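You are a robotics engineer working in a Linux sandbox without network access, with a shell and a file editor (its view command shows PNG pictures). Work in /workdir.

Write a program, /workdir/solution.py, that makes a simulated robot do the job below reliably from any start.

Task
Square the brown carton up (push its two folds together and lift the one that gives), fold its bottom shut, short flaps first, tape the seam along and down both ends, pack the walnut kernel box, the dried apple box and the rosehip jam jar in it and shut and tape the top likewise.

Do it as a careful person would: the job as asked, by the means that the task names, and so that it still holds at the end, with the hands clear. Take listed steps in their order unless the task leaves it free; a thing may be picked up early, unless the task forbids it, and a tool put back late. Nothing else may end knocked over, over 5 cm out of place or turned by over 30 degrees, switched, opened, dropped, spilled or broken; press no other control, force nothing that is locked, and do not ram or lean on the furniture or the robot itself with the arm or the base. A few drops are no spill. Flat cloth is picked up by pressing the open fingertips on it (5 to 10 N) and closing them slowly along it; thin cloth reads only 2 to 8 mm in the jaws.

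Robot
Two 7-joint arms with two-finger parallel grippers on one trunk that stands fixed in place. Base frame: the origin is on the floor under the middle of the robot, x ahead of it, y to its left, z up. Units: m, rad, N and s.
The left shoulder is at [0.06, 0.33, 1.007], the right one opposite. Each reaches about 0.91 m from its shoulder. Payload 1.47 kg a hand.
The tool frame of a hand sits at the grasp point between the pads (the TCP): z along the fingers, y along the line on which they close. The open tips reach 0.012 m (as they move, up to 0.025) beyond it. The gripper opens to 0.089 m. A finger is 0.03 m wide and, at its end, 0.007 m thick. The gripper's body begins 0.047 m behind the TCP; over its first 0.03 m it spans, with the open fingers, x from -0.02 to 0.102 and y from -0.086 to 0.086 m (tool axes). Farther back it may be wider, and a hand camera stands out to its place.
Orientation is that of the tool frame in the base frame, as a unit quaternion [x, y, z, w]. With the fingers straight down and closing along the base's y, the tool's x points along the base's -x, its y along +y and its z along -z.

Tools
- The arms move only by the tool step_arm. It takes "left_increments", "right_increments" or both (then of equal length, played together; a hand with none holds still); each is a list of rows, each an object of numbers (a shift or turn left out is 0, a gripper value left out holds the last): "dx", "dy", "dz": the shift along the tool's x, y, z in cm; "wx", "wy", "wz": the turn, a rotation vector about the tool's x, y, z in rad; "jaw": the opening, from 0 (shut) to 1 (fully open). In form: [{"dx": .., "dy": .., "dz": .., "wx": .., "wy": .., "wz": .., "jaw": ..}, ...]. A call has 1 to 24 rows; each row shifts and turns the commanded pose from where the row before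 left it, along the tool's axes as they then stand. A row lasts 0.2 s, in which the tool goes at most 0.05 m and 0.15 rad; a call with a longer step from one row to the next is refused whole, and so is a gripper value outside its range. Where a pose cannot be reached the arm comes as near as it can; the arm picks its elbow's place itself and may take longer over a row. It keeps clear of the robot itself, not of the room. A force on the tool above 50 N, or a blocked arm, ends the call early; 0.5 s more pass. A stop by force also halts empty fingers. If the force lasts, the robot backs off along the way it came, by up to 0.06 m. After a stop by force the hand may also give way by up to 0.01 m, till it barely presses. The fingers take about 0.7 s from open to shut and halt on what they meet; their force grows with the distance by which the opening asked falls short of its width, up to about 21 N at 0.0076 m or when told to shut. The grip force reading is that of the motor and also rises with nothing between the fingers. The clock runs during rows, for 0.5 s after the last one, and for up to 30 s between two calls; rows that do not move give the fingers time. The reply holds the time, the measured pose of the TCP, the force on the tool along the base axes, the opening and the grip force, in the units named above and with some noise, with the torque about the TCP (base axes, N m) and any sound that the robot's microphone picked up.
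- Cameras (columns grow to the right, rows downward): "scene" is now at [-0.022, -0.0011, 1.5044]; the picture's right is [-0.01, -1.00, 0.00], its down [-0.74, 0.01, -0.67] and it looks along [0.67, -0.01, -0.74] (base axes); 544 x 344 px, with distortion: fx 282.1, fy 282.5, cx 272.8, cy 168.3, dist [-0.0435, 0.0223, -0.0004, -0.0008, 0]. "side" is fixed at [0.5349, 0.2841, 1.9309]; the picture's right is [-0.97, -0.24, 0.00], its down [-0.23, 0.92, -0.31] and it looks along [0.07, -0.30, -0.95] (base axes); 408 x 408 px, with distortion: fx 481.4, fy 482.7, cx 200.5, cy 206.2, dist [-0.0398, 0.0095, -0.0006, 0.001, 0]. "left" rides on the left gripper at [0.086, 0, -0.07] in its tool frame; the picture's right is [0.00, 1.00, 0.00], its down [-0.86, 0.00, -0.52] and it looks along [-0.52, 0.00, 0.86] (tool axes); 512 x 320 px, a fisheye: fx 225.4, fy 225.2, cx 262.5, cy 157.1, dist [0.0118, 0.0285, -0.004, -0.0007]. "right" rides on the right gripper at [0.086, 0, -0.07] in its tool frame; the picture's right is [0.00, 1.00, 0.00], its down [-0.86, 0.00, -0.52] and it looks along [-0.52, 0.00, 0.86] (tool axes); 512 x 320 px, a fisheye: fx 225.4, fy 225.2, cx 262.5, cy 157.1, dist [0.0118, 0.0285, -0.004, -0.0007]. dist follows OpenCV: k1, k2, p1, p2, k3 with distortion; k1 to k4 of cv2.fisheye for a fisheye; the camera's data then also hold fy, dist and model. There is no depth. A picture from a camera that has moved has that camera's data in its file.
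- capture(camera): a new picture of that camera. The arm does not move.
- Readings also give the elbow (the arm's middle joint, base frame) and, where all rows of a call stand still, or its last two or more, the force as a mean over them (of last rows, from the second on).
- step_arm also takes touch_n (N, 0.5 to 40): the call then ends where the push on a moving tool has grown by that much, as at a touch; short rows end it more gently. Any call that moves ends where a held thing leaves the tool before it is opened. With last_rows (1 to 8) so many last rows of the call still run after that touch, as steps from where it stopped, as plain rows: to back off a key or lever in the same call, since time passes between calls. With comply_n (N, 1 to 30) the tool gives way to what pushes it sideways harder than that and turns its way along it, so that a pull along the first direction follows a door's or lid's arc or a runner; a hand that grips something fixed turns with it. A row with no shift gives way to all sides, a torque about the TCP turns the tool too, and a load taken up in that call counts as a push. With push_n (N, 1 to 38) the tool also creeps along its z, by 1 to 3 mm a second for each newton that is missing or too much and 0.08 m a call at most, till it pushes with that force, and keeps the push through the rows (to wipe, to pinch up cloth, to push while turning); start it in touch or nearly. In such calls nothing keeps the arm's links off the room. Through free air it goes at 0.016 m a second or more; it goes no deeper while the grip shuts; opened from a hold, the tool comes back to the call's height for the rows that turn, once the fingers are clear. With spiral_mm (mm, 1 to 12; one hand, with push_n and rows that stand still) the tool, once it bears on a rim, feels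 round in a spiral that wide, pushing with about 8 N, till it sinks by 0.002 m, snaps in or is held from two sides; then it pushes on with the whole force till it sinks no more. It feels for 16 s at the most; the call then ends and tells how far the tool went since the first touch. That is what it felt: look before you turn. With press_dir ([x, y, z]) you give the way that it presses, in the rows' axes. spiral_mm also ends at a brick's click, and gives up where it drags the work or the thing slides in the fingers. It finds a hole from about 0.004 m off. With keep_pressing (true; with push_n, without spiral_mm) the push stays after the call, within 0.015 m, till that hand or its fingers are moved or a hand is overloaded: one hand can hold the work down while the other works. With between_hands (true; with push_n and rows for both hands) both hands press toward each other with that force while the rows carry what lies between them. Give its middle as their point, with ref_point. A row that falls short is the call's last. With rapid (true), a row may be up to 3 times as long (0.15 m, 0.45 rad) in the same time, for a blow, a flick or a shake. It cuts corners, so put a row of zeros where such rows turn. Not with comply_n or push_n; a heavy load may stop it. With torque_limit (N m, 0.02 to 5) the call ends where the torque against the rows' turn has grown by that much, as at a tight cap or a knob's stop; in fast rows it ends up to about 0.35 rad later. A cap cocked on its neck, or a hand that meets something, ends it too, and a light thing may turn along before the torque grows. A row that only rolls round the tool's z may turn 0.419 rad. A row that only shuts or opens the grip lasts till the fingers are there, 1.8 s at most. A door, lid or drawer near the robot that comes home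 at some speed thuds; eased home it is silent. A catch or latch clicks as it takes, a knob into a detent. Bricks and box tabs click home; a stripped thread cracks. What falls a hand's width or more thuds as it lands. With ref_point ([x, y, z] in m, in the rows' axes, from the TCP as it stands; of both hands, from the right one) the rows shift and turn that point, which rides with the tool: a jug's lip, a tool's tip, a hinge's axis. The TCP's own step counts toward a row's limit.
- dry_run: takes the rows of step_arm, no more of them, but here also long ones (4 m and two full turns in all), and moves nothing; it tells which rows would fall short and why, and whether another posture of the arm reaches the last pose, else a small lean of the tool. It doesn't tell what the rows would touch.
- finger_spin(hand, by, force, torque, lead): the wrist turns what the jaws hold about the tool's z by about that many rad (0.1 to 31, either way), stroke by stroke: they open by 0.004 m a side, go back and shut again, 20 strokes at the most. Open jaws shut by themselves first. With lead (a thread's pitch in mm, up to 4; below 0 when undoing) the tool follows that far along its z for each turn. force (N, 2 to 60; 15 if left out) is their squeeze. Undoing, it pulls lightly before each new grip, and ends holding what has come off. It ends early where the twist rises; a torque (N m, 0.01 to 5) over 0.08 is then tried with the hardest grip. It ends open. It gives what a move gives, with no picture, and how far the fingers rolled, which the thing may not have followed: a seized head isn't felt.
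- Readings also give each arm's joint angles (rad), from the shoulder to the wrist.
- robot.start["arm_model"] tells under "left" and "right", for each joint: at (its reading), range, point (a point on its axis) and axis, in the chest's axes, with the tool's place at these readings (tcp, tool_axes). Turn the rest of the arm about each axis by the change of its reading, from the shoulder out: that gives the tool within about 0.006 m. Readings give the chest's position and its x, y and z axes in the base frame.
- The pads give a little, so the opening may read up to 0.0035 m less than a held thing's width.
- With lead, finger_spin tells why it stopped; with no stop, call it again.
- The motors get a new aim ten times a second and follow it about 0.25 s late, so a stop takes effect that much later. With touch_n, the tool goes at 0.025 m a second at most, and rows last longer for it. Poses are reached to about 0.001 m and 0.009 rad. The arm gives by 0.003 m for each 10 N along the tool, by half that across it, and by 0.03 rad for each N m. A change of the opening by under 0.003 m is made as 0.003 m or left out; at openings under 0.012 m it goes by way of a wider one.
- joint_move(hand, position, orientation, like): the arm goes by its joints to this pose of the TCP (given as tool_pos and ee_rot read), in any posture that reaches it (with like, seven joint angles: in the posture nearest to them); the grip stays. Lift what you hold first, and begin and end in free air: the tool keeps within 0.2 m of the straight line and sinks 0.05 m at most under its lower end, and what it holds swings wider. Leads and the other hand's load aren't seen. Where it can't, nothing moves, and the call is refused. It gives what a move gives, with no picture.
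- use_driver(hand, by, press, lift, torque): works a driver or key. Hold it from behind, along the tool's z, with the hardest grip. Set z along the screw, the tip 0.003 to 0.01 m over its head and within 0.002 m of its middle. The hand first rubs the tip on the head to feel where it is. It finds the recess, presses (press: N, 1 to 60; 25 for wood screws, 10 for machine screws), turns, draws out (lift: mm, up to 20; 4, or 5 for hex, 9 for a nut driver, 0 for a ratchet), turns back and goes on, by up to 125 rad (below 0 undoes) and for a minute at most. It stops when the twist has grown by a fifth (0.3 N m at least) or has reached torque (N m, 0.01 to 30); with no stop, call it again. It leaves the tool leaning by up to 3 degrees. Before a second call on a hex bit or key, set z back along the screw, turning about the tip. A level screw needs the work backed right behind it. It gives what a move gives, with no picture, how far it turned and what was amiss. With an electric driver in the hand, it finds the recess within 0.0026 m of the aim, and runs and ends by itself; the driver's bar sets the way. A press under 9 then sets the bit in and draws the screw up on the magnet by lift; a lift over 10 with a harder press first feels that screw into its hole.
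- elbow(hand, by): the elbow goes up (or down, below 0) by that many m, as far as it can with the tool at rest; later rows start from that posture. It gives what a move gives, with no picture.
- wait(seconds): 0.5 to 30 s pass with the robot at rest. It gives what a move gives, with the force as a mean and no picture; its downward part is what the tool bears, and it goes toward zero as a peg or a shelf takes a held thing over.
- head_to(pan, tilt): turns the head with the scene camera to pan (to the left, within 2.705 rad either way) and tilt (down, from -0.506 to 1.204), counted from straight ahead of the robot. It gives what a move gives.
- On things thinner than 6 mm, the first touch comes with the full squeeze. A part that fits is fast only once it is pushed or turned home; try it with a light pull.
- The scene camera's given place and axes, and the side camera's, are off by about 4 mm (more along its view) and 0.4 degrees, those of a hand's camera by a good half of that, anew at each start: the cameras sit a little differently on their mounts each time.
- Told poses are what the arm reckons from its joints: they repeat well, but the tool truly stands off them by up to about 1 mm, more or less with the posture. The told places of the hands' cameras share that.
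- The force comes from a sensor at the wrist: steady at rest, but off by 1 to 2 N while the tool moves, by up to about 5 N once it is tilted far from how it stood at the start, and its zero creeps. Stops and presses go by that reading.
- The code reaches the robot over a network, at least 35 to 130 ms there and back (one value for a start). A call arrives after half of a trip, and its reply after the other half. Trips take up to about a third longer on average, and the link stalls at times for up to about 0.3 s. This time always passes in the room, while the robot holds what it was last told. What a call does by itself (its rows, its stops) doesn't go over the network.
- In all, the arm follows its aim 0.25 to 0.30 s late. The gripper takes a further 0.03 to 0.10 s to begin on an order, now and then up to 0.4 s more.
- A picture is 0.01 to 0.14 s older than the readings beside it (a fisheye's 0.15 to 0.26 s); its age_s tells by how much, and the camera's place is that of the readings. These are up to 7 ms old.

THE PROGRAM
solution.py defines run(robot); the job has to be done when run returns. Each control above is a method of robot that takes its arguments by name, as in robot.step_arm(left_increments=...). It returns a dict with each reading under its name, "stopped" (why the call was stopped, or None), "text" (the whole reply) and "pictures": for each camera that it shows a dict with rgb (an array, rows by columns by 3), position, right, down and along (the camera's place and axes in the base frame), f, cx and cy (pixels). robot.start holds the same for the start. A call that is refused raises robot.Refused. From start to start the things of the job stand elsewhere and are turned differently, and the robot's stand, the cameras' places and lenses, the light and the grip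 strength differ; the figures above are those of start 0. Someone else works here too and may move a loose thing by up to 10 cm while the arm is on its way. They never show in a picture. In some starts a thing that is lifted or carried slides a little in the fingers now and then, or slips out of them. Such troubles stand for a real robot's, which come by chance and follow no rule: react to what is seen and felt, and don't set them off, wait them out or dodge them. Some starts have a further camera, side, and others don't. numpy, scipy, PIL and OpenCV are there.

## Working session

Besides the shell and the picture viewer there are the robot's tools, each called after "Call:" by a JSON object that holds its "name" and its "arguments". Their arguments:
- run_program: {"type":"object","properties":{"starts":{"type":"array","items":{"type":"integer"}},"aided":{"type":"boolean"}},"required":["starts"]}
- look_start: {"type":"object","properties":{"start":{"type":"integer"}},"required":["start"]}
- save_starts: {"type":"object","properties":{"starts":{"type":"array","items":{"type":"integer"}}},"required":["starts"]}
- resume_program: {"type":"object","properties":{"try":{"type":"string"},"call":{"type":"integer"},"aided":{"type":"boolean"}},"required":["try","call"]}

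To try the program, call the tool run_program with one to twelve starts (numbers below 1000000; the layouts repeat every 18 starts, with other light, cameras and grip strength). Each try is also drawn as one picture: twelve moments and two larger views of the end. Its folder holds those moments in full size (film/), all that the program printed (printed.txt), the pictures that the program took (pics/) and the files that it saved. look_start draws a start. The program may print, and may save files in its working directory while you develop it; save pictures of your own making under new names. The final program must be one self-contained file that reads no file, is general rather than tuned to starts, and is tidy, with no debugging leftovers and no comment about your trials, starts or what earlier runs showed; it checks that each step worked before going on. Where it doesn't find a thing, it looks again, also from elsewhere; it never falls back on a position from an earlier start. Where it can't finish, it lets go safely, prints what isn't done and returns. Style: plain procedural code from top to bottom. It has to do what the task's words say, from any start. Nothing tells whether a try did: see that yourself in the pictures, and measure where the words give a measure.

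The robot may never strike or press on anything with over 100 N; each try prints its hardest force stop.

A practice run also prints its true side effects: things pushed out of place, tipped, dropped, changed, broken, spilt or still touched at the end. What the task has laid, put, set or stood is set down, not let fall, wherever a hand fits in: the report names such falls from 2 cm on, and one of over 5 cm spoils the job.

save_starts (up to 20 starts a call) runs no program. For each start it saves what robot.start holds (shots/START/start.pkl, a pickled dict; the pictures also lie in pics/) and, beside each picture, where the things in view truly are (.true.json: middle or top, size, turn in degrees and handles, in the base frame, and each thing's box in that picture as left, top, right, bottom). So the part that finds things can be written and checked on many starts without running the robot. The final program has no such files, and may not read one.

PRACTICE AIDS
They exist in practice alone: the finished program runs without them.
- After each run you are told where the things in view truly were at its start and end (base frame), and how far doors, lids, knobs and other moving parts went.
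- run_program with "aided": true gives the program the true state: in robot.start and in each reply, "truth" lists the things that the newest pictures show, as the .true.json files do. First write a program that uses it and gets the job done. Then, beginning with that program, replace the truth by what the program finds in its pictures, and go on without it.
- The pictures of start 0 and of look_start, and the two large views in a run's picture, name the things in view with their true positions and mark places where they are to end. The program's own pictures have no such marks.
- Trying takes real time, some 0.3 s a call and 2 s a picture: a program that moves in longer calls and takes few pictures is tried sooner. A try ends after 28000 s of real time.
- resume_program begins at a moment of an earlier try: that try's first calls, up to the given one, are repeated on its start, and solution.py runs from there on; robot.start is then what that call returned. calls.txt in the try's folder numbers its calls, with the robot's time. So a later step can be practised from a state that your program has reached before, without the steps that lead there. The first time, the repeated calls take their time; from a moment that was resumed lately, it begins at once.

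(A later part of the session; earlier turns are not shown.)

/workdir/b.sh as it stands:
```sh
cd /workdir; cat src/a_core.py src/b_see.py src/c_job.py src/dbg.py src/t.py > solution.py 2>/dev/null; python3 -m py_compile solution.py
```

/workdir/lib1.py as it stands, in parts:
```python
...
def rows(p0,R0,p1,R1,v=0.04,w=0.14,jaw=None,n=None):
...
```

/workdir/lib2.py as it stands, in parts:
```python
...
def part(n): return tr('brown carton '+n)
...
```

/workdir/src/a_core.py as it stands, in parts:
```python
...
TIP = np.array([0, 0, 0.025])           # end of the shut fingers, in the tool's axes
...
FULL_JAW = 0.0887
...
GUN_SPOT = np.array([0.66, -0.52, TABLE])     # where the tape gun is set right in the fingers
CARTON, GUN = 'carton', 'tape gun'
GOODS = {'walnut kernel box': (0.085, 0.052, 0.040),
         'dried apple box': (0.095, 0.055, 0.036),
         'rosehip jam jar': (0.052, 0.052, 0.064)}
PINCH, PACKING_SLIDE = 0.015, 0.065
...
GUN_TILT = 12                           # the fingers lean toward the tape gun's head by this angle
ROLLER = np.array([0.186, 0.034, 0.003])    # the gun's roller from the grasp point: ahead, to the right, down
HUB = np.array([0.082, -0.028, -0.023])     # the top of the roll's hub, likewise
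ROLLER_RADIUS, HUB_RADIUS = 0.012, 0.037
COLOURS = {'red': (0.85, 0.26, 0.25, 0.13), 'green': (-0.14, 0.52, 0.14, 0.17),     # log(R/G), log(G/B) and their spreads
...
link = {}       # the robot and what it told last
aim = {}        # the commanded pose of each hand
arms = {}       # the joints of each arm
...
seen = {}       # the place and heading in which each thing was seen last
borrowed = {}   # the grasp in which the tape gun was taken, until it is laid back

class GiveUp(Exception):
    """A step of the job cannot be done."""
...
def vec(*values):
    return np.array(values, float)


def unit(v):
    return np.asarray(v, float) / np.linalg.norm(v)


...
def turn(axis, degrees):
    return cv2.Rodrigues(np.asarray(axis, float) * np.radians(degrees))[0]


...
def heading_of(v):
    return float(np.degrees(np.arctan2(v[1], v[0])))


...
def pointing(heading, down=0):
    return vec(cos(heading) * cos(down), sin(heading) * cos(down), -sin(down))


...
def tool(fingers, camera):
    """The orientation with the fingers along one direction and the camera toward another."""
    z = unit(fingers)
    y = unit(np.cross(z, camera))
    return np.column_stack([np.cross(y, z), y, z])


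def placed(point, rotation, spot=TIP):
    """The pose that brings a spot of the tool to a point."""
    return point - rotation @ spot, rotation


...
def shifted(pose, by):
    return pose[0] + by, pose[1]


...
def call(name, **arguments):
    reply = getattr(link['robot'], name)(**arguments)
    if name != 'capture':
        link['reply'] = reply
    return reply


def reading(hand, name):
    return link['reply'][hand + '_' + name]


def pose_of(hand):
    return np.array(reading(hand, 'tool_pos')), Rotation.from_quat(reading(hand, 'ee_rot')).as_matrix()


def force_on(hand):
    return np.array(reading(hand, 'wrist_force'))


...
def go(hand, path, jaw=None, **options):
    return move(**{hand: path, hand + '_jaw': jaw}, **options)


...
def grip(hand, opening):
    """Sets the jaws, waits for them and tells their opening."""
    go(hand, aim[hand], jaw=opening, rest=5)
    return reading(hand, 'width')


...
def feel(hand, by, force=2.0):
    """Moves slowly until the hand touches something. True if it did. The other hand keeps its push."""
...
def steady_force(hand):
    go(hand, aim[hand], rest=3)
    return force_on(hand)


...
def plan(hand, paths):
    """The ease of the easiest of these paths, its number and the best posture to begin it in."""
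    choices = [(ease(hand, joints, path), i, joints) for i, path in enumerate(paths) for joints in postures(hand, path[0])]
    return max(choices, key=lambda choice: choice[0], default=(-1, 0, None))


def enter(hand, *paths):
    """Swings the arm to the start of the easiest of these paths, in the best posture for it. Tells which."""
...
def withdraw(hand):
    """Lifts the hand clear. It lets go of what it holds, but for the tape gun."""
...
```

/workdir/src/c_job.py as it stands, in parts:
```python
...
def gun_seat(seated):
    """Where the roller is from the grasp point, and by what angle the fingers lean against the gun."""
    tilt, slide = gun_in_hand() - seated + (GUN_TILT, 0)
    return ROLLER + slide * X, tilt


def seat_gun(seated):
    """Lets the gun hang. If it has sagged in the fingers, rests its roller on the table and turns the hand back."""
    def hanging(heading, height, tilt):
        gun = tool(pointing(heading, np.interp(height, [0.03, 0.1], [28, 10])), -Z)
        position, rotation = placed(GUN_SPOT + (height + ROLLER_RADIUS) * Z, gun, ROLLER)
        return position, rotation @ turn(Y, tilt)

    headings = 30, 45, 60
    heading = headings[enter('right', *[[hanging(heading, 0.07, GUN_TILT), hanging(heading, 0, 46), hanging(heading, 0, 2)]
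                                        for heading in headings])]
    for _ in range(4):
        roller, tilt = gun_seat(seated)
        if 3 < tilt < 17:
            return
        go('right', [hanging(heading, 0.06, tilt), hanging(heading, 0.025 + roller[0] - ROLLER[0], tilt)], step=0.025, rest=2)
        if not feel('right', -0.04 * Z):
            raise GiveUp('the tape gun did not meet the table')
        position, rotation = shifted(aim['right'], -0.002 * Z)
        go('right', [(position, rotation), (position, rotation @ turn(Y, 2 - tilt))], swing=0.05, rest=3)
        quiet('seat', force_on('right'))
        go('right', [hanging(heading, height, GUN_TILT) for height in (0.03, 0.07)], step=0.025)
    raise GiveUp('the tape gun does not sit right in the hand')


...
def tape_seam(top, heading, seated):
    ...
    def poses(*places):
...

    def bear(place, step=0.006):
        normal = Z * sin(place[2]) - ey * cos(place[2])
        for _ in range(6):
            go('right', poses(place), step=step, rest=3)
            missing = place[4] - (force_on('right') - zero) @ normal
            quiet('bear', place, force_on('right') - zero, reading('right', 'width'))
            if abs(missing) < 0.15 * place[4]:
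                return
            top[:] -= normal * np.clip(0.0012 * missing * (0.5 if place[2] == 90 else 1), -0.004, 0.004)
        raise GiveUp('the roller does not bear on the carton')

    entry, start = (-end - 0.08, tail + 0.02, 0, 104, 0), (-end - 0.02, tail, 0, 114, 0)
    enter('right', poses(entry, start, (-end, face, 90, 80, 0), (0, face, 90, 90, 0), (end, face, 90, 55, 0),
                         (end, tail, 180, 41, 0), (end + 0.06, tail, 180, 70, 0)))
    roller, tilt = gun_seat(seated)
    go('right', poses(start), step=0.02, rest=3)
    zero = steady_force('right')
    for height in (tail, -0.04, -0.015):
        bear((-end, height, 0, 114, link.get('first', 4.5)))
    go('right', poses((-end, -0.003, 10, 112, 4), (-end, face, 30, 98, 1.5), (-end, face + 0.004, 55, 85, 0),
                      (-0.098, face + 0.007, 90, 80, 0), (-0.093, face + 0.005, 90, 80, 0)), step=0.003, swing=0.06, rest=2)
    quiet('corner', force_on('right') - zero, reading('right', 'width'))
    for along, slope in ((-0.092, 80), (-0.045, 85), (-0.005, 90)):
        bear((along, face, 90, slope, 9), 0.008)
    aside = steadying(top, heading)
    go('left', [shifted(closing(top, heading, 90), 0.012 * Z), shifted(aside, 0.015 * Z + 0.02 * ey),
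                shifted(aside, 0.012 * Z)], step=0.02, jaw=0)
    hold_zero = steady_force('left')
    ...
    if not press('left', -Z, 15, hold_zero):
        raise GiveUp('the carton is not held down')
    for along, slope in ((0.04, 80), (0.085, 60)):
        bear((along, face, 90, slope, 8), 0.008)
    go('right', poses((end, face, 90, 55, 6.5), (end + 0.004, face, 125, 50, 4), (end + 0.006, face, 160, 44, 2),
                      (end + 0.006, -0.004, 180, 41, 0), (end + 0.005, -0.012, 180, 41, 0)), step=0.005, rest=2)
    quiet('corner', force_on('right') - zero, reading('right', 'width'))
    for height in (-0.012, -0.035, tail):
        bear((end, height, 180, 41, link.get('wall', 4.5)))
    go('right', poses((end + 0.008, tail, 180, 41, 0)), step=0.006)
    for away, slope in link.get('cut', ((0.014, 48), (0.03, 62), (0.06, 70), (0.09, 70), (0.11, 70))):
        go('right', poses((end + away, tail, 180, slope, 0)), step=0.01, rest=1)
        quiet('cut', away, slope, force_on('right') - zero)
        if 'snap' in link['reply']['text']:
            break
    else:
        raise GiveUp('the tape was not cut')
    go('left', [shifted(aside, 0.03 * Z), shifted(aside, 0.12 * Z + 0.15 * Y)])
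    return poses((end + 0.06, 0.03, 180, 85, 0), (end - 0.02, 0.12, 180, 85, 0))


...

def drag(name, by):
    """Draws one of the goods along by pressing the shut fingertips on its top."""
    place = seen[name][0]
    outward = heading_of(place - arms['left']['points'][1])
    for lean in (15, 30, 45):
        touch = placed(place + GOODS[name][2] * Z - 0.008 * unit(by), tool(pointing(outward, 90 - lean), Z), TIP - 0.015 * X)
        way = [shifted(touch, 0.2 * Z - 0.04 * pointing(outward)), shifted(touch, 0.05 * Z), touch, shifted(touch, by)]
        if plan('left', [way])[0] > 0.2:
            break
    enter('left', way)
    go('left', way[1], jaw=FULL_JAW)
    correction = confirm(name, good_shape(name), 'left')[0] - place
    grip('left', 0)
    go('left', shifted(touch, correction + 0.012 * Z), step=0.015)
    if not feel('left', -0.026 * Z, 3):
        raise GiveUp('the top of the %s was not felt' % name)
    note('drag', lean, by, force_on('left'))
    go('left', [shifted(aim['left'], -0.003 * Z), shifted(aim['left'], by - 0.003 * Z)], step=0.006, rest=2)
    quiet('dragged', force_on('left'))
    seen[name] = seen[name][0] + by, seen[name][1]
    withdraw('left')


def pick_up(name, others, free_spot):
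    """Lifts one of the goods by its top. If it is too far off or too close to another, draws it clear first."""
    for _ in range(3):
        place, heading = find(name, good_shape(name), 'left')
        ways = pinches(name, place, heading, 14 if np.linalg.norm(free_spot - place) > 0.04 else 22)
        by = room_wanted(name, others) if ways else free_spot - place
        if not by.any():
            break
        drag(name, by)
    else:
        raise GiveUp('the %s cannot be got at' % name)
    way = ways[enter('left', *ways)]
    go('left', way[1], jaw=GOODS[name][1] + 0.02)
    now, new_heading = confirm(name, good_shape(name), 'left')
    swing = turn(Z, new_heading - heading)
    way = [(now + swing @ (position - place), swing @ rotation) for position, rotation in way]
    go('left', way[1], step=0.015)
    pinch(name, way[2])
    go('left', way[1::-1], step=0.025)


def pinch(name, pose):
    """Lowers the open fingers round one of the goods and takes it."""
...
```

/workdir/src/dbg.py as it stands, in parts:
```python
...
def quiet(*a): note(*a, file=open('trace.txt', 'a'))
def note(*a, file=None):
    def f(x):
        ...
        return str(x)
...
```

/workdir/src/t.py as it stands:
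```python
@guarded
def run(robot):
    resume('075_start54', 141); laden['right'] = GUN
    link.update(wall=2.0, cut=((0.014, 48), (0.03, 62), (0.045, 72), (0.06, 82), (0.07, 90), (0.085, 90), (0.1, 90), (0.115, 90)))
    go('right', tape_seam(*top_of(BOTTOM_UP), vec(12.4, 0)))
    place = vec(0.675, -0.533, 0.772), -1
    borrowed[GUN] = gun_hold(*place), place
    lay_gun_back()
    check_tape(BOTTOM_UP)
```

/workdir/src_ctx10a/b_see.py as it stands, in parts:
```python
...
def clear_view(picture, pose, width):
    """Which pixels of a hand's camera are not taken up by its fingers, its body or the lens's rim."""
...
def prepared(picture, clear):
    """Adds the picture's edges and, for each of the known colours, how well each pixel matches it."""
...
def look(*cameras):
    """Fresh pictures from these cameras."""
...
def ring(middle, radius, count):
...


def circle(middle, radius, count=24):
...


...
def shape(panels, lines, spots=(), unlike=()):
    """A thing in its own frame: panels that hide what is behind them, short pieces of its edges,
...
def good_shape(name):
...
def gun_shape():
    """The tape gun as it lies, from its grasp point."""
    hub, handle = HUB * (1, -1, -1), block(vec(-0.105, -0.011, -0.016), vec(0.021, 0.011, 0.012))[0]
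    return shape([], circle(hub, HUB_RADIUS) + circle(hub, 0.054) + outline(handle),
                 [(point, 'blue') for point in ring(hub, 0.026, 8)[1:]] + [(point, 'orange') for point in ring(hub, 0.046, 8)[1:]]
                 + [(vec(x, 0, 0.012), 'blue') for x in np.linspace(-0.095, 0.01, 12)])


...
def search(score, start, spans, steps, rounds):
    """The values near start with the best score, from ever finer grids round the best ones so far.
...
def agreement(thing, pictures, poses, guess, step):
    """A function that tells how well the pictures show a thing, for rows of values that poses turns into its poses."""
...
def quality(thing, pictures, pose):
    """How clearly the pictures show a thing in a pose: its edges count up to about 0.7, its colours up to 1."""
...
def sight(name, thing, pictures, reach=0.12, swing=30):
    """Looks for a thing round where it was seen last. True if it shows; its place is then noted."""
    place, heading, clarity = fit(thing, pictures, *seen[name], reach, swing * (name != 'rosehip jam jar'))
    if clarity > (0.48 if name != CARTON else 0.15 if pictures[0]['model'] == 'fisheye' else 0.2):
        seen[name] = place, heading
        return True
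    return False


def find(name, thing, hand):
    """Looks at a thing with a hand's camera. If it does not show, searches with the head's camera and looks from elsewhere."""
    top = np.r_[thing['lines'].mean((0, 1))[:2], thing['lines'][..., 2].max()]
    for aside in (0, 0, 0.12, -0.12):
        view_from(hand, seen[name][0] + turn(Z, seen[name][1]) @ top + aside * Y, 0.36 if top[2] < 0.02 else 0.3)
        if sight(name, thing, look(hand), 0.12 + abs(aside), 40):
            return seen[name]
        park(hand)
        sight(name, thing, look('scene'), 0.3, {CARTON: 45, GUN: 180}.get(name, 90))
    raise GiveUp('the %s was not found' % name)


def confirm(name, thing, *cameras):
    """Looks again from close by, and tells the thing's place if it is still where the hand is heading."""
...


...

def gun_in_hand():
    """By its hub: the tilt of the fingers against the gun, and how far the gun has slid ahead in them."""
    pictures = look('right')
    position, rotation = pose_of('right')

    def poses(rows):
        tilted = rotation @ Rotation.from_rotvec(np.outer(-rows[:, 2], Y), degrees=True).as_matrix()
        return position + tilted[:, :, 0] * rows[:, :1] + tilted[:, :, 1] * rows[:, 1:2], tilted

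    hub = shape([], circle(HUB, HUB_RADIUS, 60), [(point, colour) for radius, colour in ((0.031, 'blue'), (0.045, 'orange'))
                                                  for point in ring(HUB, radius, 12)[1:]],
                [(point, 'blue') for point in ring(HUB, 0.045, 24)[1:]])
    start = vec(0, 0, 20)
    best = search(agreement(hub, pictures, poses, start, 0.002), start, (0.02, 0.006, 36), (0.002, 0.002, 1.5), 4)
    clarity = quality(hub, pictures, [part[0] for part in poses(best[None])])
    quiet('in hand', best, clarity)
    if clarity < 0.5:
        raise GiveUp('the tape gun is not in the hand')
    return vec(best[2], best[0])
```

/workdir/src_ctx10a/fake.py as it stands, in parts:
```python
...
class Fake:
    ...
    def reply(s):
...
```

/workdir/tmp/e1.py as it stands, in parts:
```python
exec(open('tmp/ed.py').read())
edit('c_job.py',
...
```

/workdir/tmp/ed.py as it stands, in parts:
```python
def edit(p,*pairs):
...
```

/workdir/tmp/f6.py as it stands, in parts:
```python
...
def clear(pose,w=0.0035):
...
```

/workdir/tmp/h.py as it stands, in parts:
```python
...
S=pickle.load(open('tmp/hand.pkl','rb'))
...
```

View /workdir/tmp/a.png

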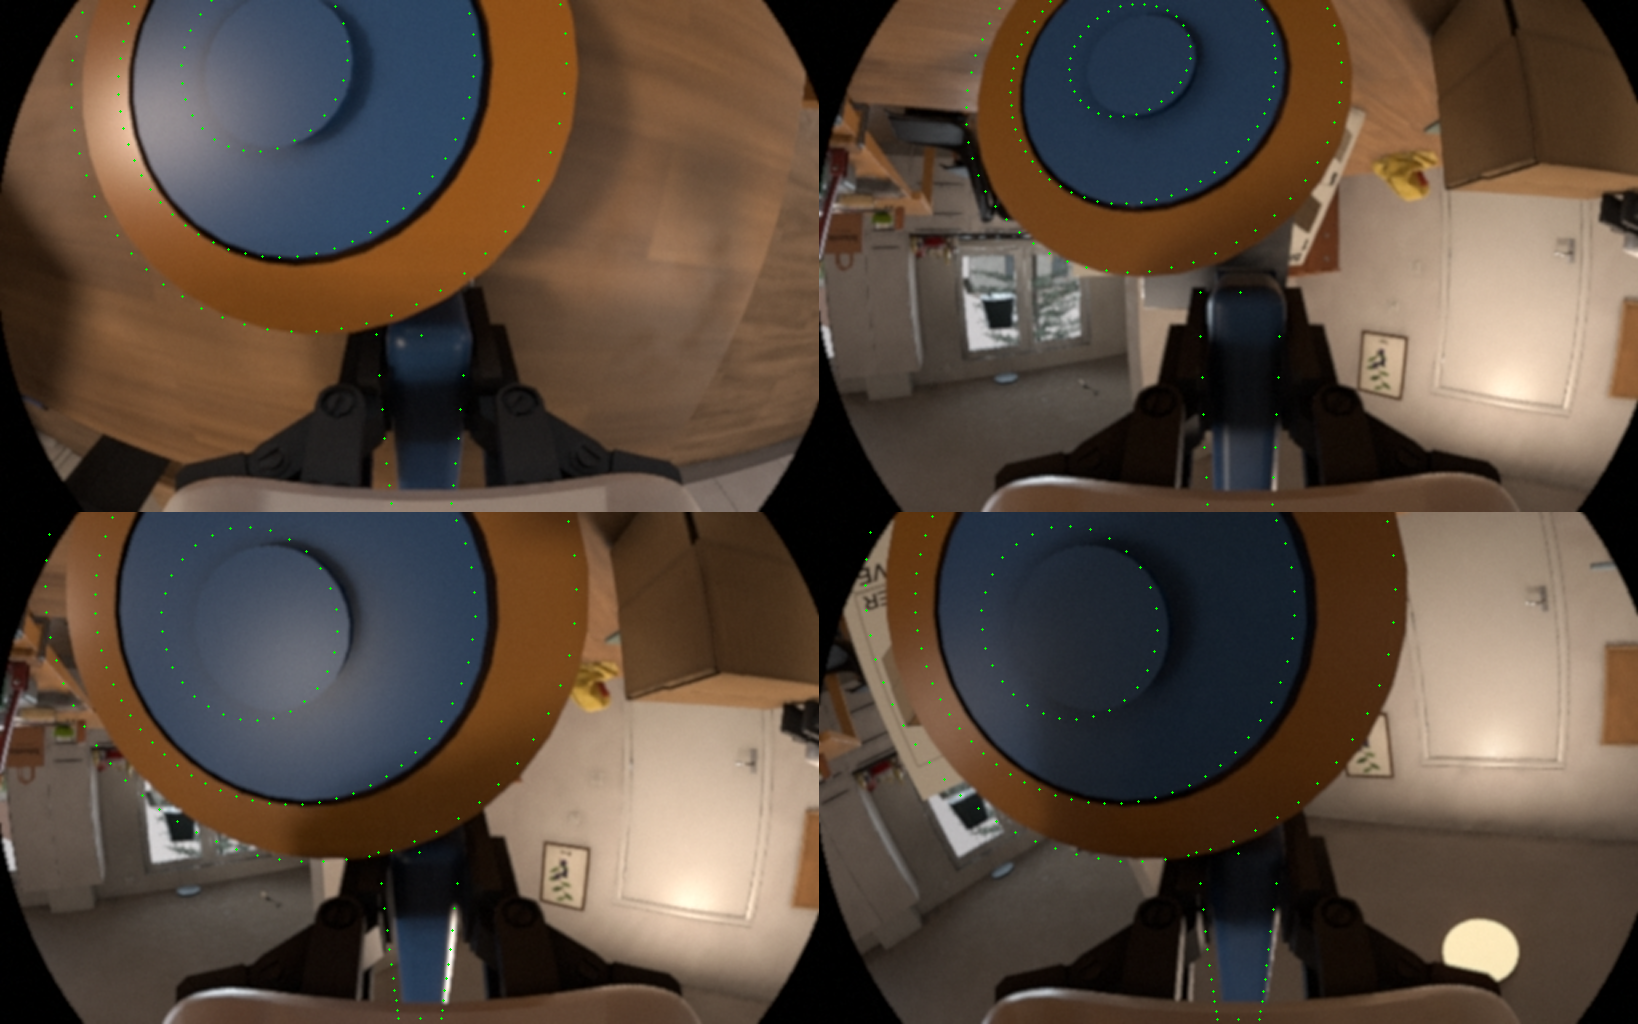

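```bash
cd /workdir && cat > tmp/h2.py <<'EOF'
import sys
from multiprocessing import Pool
exec(open('tmp/h.py').read().split("if __name__")[0])
R1,R2,DZ=[float(x) for x in sys.argv[1:4]]
def est(s):
    pictures=[prepared(s['pic'],clear_view(s['pic'],s['pose'],s['width']))]; position,rotation=s['pose']
    def about_grasp(rows):
        tilted = rotation @ Rotation.from_rotvec(np.outer(-rows[:, 2], Y), degrees=True).as_matrix()
        return position + tilted[:, :, 0] * rows[:, :1] + tilted[:, :, 1] * rows[:, 1:2] + tilted @ HUB, tilted
    def about_hub(rows):
        return position + rows[:, :3] @ rotation.T, rotation @ Rotation.from_rotvec(np.outer(-rows[:, 3], Y), degrees=True).as_matrix()
    lines=circle(0*Z, R1, 60)+(circle(DZ*Z,R2,60) if R2 else [])
    hub = shape([], lines, [(point, colour) for radius, colour in ((0.031, 'blue'), (0.045, 'orange')) for point in ring(0*Z, radius, 12)[1:]],
                [(point, 'blue') for point in ring(0*Z, 0.045, 24)[1:]])
    start = vec(0, 0, 20)
    b = search(agreement(hub, pictures, about_grasp, start, 0.002), start, (0.02, 0.006, 36), (0.002, 0.002, 1.5), 3)
    start=np.r_[rotation.T@(about_grasp(b[None])[0][0]-position),b[2]]
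    best = search(agreement(shape([],lines), pictures, about_hub, start, 0.001), start, (0.004, 0.001, 0.004, 18), (0.001, 0.001, 0.001, 2), 4)
    return np.r_[turn(Y,best[3])@best[:3]-HUB,best[3]]
t=time.time()
with Pool(8) as p: E=np.array(p.map(est,S))
T=np.array([s['true'] for s in S]); K=vec(1000,1000,1000,1); D=(E-T)*K
rel=[]
for i,s in enumerate(S):
    if s['tag']=='g': ref=D[i]
    else: rel.append((i,D[i]-ref))
print('time',time.time()-t)
for name,sel in (('seated',lambda i:T[i,3]<20),('sagged',lambda i:T[i,3]>=20)):
    A=np.array([d for i,d in rel if sel(i)]); B=np.array([D[i] for i in range(len(S)) if sel(i)])
    print(name,'abs mean',B.mean(0),'sd',B.std(0),'| rel mean',A.mean(0),'sd',A.std(0),'max',np.abs(A).max(0))
for i,d in rel:
    if T[i,2]>0.006: print(S[i]['run'],S[i]['n'],T[i]*K,d)
EOF
nproc; export OMP_NUM_THREADS=1; python3 tmp/h2.py 0.037 0 0; python3 tmp/h2.py 0.037 0.054 0
```

```text
2
time 60.481653451919556
seated abs mean [-1.2  1.   1.7 -0.3] sd [2.1 1.4 2.1 0.8] | rel mean [-0.6  0.   1.2 -0.5] sd [0.8 1.  1.5 1. ] max [2.6 2.7 6.9 3.6]
sagged abs mean [-0.6  0.8  3.  -0.1] sd [1.6 1.2 2.4 0.3] | rel mean [ 0.6 -0.3  1.8 -0.1] sd [1.2 0.7 1.3 0.6] max [3.8 1.8 4.2 1.3]
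072_start51 139 [-2.3  0.2  7.8  2. ] [-2.2 -1.2  2.5 -0.8]
072_start51 144 [-2.2  0.5  7.4  2.2] [-1.5 -0.2  0.9 -0.4]
072_start51 538 [1.7 0.2 9.  7.9] [-1.2  0.2  2.2 -0.7]
072_start51 543 [ 0.7 -0.3  8.7  8.1] [-0.3  0.9 -0.9  1.2]
075_start55 132 [ 4.8  0.5  7.4 26.8] [0.1 0.4 0.2 0.1]
075_start55 139 [-4.4  0.3  9.5  0.7] [-0.8  0.5  2.8 -0.8]
075_start55 144 [-4.5  0.2  9.5  1. ] [ 0.3  1.3 -0.7  1.2]
time 82.05943942070007
seated abs mean [-1.4  0.7  3.1 -1.1] sd [2.1 1.5 2.  0.8] | rel mean [-0.8 -0.   1.7 -0.7] sd [0.8 1.  0.9 0.6] max [2.9 2.8 3.6 1.9]
sagged abs mean [-0.5  0.8  3.  -0. ] sd [1.6 1.3 2.4 0.4] | rel mean [0.8 0.  0.7 0.5] sd [1.2 0.8 1.4 0.6] max [3.8 1.9 3.3 1.8]
072_start51 139 [-2.3  0.2  7.8  2. ] [-2.2  0.3  0.8 -0.5]
072_start51 144 [-2.2  0.5  7.4  2.2] [-1.9 -0.2  1.2 -0.6]
072_start51 538 [1.7 0.2 9.  7.9] [-1.5  0.3  2.  -0.4]
072_start51 543 [ 0.7 -0.3  8.7  8.1] [-0.8  0.7  2.1 -0.7]
075_start55 132 [ 4.8  0.5  7.4 26.8] [ 0.   0.4 -0.7  0.9]
075_start55 139 [-4.4  0.3  9.5  0.7] [-0.7  0.9  1.8 -0.3]
075_start55 144 [-4.5  0.2  9.5  1. ] [-1.   0.9  2.5 -1. ]
```

```bash
cd /workdir && cat > tmp/e.py <<'EOF'
exec(open('tmp/ed.py').read())
edit('a_core.py',
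("borrowed = {} ", "heard = set()   # the sounds that were picked up\nborrowed = {} "),
("        link['reply'] = reply\n", "        link['reply'] = reply\n        heard.update(re.findall(r'\\w+', ' '.join(re.findall('heard:(.*)', reply['text']))))\n"),
("CARTON, GUN = 'carton', 'tape gun'", "CARTON, GUN, JAR = 'carton', 'tape gun', 'rosehip jam jar'"),
("         'rosehip jam jar': (0.052", "         JAR: (0.052"),
("ROLLER_RADIUS, HUB_RADIUS = 0.012, 0.037", "ROLLER_RADIUS, HUB_RADIUS, ROLL_RADIUS = 0.012, 0.037, 0.054"),
)
edit('b_see.py',
("circle(hub, 0.054)", "circle(hub, ROLL_RADIUS)"),
("(name != 'rosehip jam jar')", "(name != JAR)"),
("0.12 + abs(aside), 40):", "0.12 + abs(aside), 180 if name == GUN else 40):"),
(("def gun_in_hand", None), '''def gun_in_hand():
    """By its roll: how far the gun has slid in the fingers, in its own axes, and the tilt of the fingers against it."""
    pictures = look('right')
    position, rotation = pose_of('right')

    def tilted(angles):
        return rotation @ Rotation.from_rotvec(np.outer(-angles, Y), degrees=True).as_matrix()

    def about_grasp(rows):
        return position + np.einsum('nij,nj->ni', tilted(rows[:, 3]), HUB + rows[:, :3]), tilted(rows[:, 3])

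    def about_hub(rows):
        return position + rows[:, :3] @ rotation.T, tilted(rows[:, 3])

    rims = circle(0 * Z, HUB_RADIUS, 60) + circle(0 * Z, ROLL_RADIUS, 60)
    roll = shape([], rims, [(point, colour) for radius, colour in ((0.031, 'blue'), (0.045, 'orange'))
                            for point in ring(0 * Z, radius, 12)[1:]], [(point, 'blue') for point in ring(0 * Z, 0.045, 24)[1:]])
    start = vec(0, 0, 0, 20)
    rough = search(agreement(roll, pictures, about_grasp, start, 0.002), start, (0.02, 0.006, 0, 39), (0.002, 0.002, 1, 1.5), 3)
    start = np.r_[turn(Y, -rough[3]) @ (HUB + rough[:3]), rough[3]]
    best = search(agreement(shape([], rims), pictures, about_hub, start, 0.001), start, (0.004, 0.001, 0.004, 18), (0.001, 0.001, 0.001, 2), 4)
    clarity = quality(roll, pictures, [part[0] for part in about_hub(best[None])])
    quiet('in hand', turn(Y, best[3]) @ best[:3] - HUB, best[3], clarity)
    if clarity < 0.5:
        raise GiveUp('the tape gun is not in the hand')
    return turn(Y, best[3]) @ best[:3] - HUB, best[3]
'''))
edit('c_job.py',
("""    tilt, slide = gun_in_hand() - seated + (GUN_TILT, 0)
    return ROLLER + slide * X, tilt
""", """    slide, tilt = gun_in_hand()
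    return ROLLER + (slide - seated[0]) * (1, 0, 1), GUN_TILT + tilt - seated[1]
"""),
("""        if 3 < tilt < 17:
            return
""", """        if 3 < tilt < 17:
            if np.linalg.norm(roller - ROLLER) < 0.014:
                return
            break
"""),
("turn(Y, 2 - tilt))]", "turn(Y, 7 - tilt))]"),
("    def bear(place, step=0.006):\n", "    def bear(place, step=0.006):\n        \"\"\"Rolls to a place and sets the push there. A push that twists the gun in the jaws is as hard as it can be.\"\"\"\n"),
("            if abs(missing) < 0.15 * place[4]:\n", "            if abs(missing) < 0.15 * place[4] or 0 < missing < 1.5 and reading('right', 'width') > width + 0.001:\n"),
("""    zero = steady_force('right')
    for height in (tail, -0.04, -0.015):
        bear((-end, height, 0, 114, link.get('first', 4.5)))
""", """    zero, width = steady_force('right'), reading('right', 'width')
    heard.clear()
    for push in (4.5, 5.5):
        for height in (tail, -0.04, -0.015):
            bear((-end, height, 0, 114, push))
        if 'rip' in heard:
            break
        go('right', poses((-end - 0.02, -0.015, 0, 114, 0), start), step=0.01)
    else:
        raise GiveUp('the tape did not take hold')
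"""),
("link.get('wall', 4.5)", "4.5"),
("link.get('cut', ((0.014, 48), (0.03, 62), (0.06, 70), (0.09, 70), (0.11, 70)))", "((0.014, 48), (0.03, 62), (0.06, 74), (0.09, 84), (0.11, 88), (0.13, 88))"),
("if 'snap' in link['reply']['text']:", "if 'snap' in heard:"),
("(end + 0.06, tail, 180, 70, 0)))", "(end + 0.09, tail, 180, 84, 0)))"),
(("def drag(name, by):", "def pick_up"), '''def slanted_way(name, by, height, spot):
    """Begins the way on which the left hand brings a spot of its fingers to one of the goods and draws that along.

    The fingers slant as far as the arm's reach asks. Tells their pose at the thing.
    """
    place = seen[name][0]
    outward = heading_of(place - arms['left']['points'][1])
    for lean in (15, 30, 45):
        pose = placed(place + height * Z, tool(pointing(outward, 90 - lean), Z), spot)
        way = [shifted(pose, 0.2 * Z - 0.04 * pointing(outward)), shifted(pose, 0.06 * Z), pose, shifted(pose, by)]
        if plan('left', [way])[0] > 0.2:
            break
    enter('left', way)
    go('left', way[1], jaw=FULL_JAW)
    return shifted(pose, confirm(name, good_shape(name), 'left')[0] - place)


def drag(name, by):
    """Draws one of the goods along: the jar between the fingers, a box under the shut fingertips."""
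    if name == JAR:
        pinch(name, slanted_way(name, by, GOODS[name][2] - 0.018, 0.012 * Z))
        go('left', [shifted(aim['left'], 0.005 * Z), shifted(aim['left'], by + 0.005 * Z)], step=0.01, rest=2)
        feel('left', -0.007 * Z)
        grip('left', FULL_JAW)
    else:
        touch = shifted(slanted_way(name, by, GOODS[name][2], TIP - 0.015 * X), -0.008 * unit(by))
        grip('left', 0)
        go('left', shifted(touch, 0.012 * Z), step=0.015)
        if not feel('left', -0.026 * Z, 3):
            raise GiveUp('the top of the %s was not felt' % name)
        go('left', [shifted(aim['left'], -0.003 * Z), shifted(aim['left'], by - 0.003 * Z)], step=0.006, rest=2)
    note('dragged', name, by, force_on('left'))
    seen[name] = seen[name][0] + by, seen[name][1]
    withdraw('left')


'''))
EOF
python3 tmp/e.py && printf '@guarded\ndef run(robot):\n    whole_job()\n' > src/t.py && sh b.sh && python3 -c "import solution"
```

```text
(no output)
```

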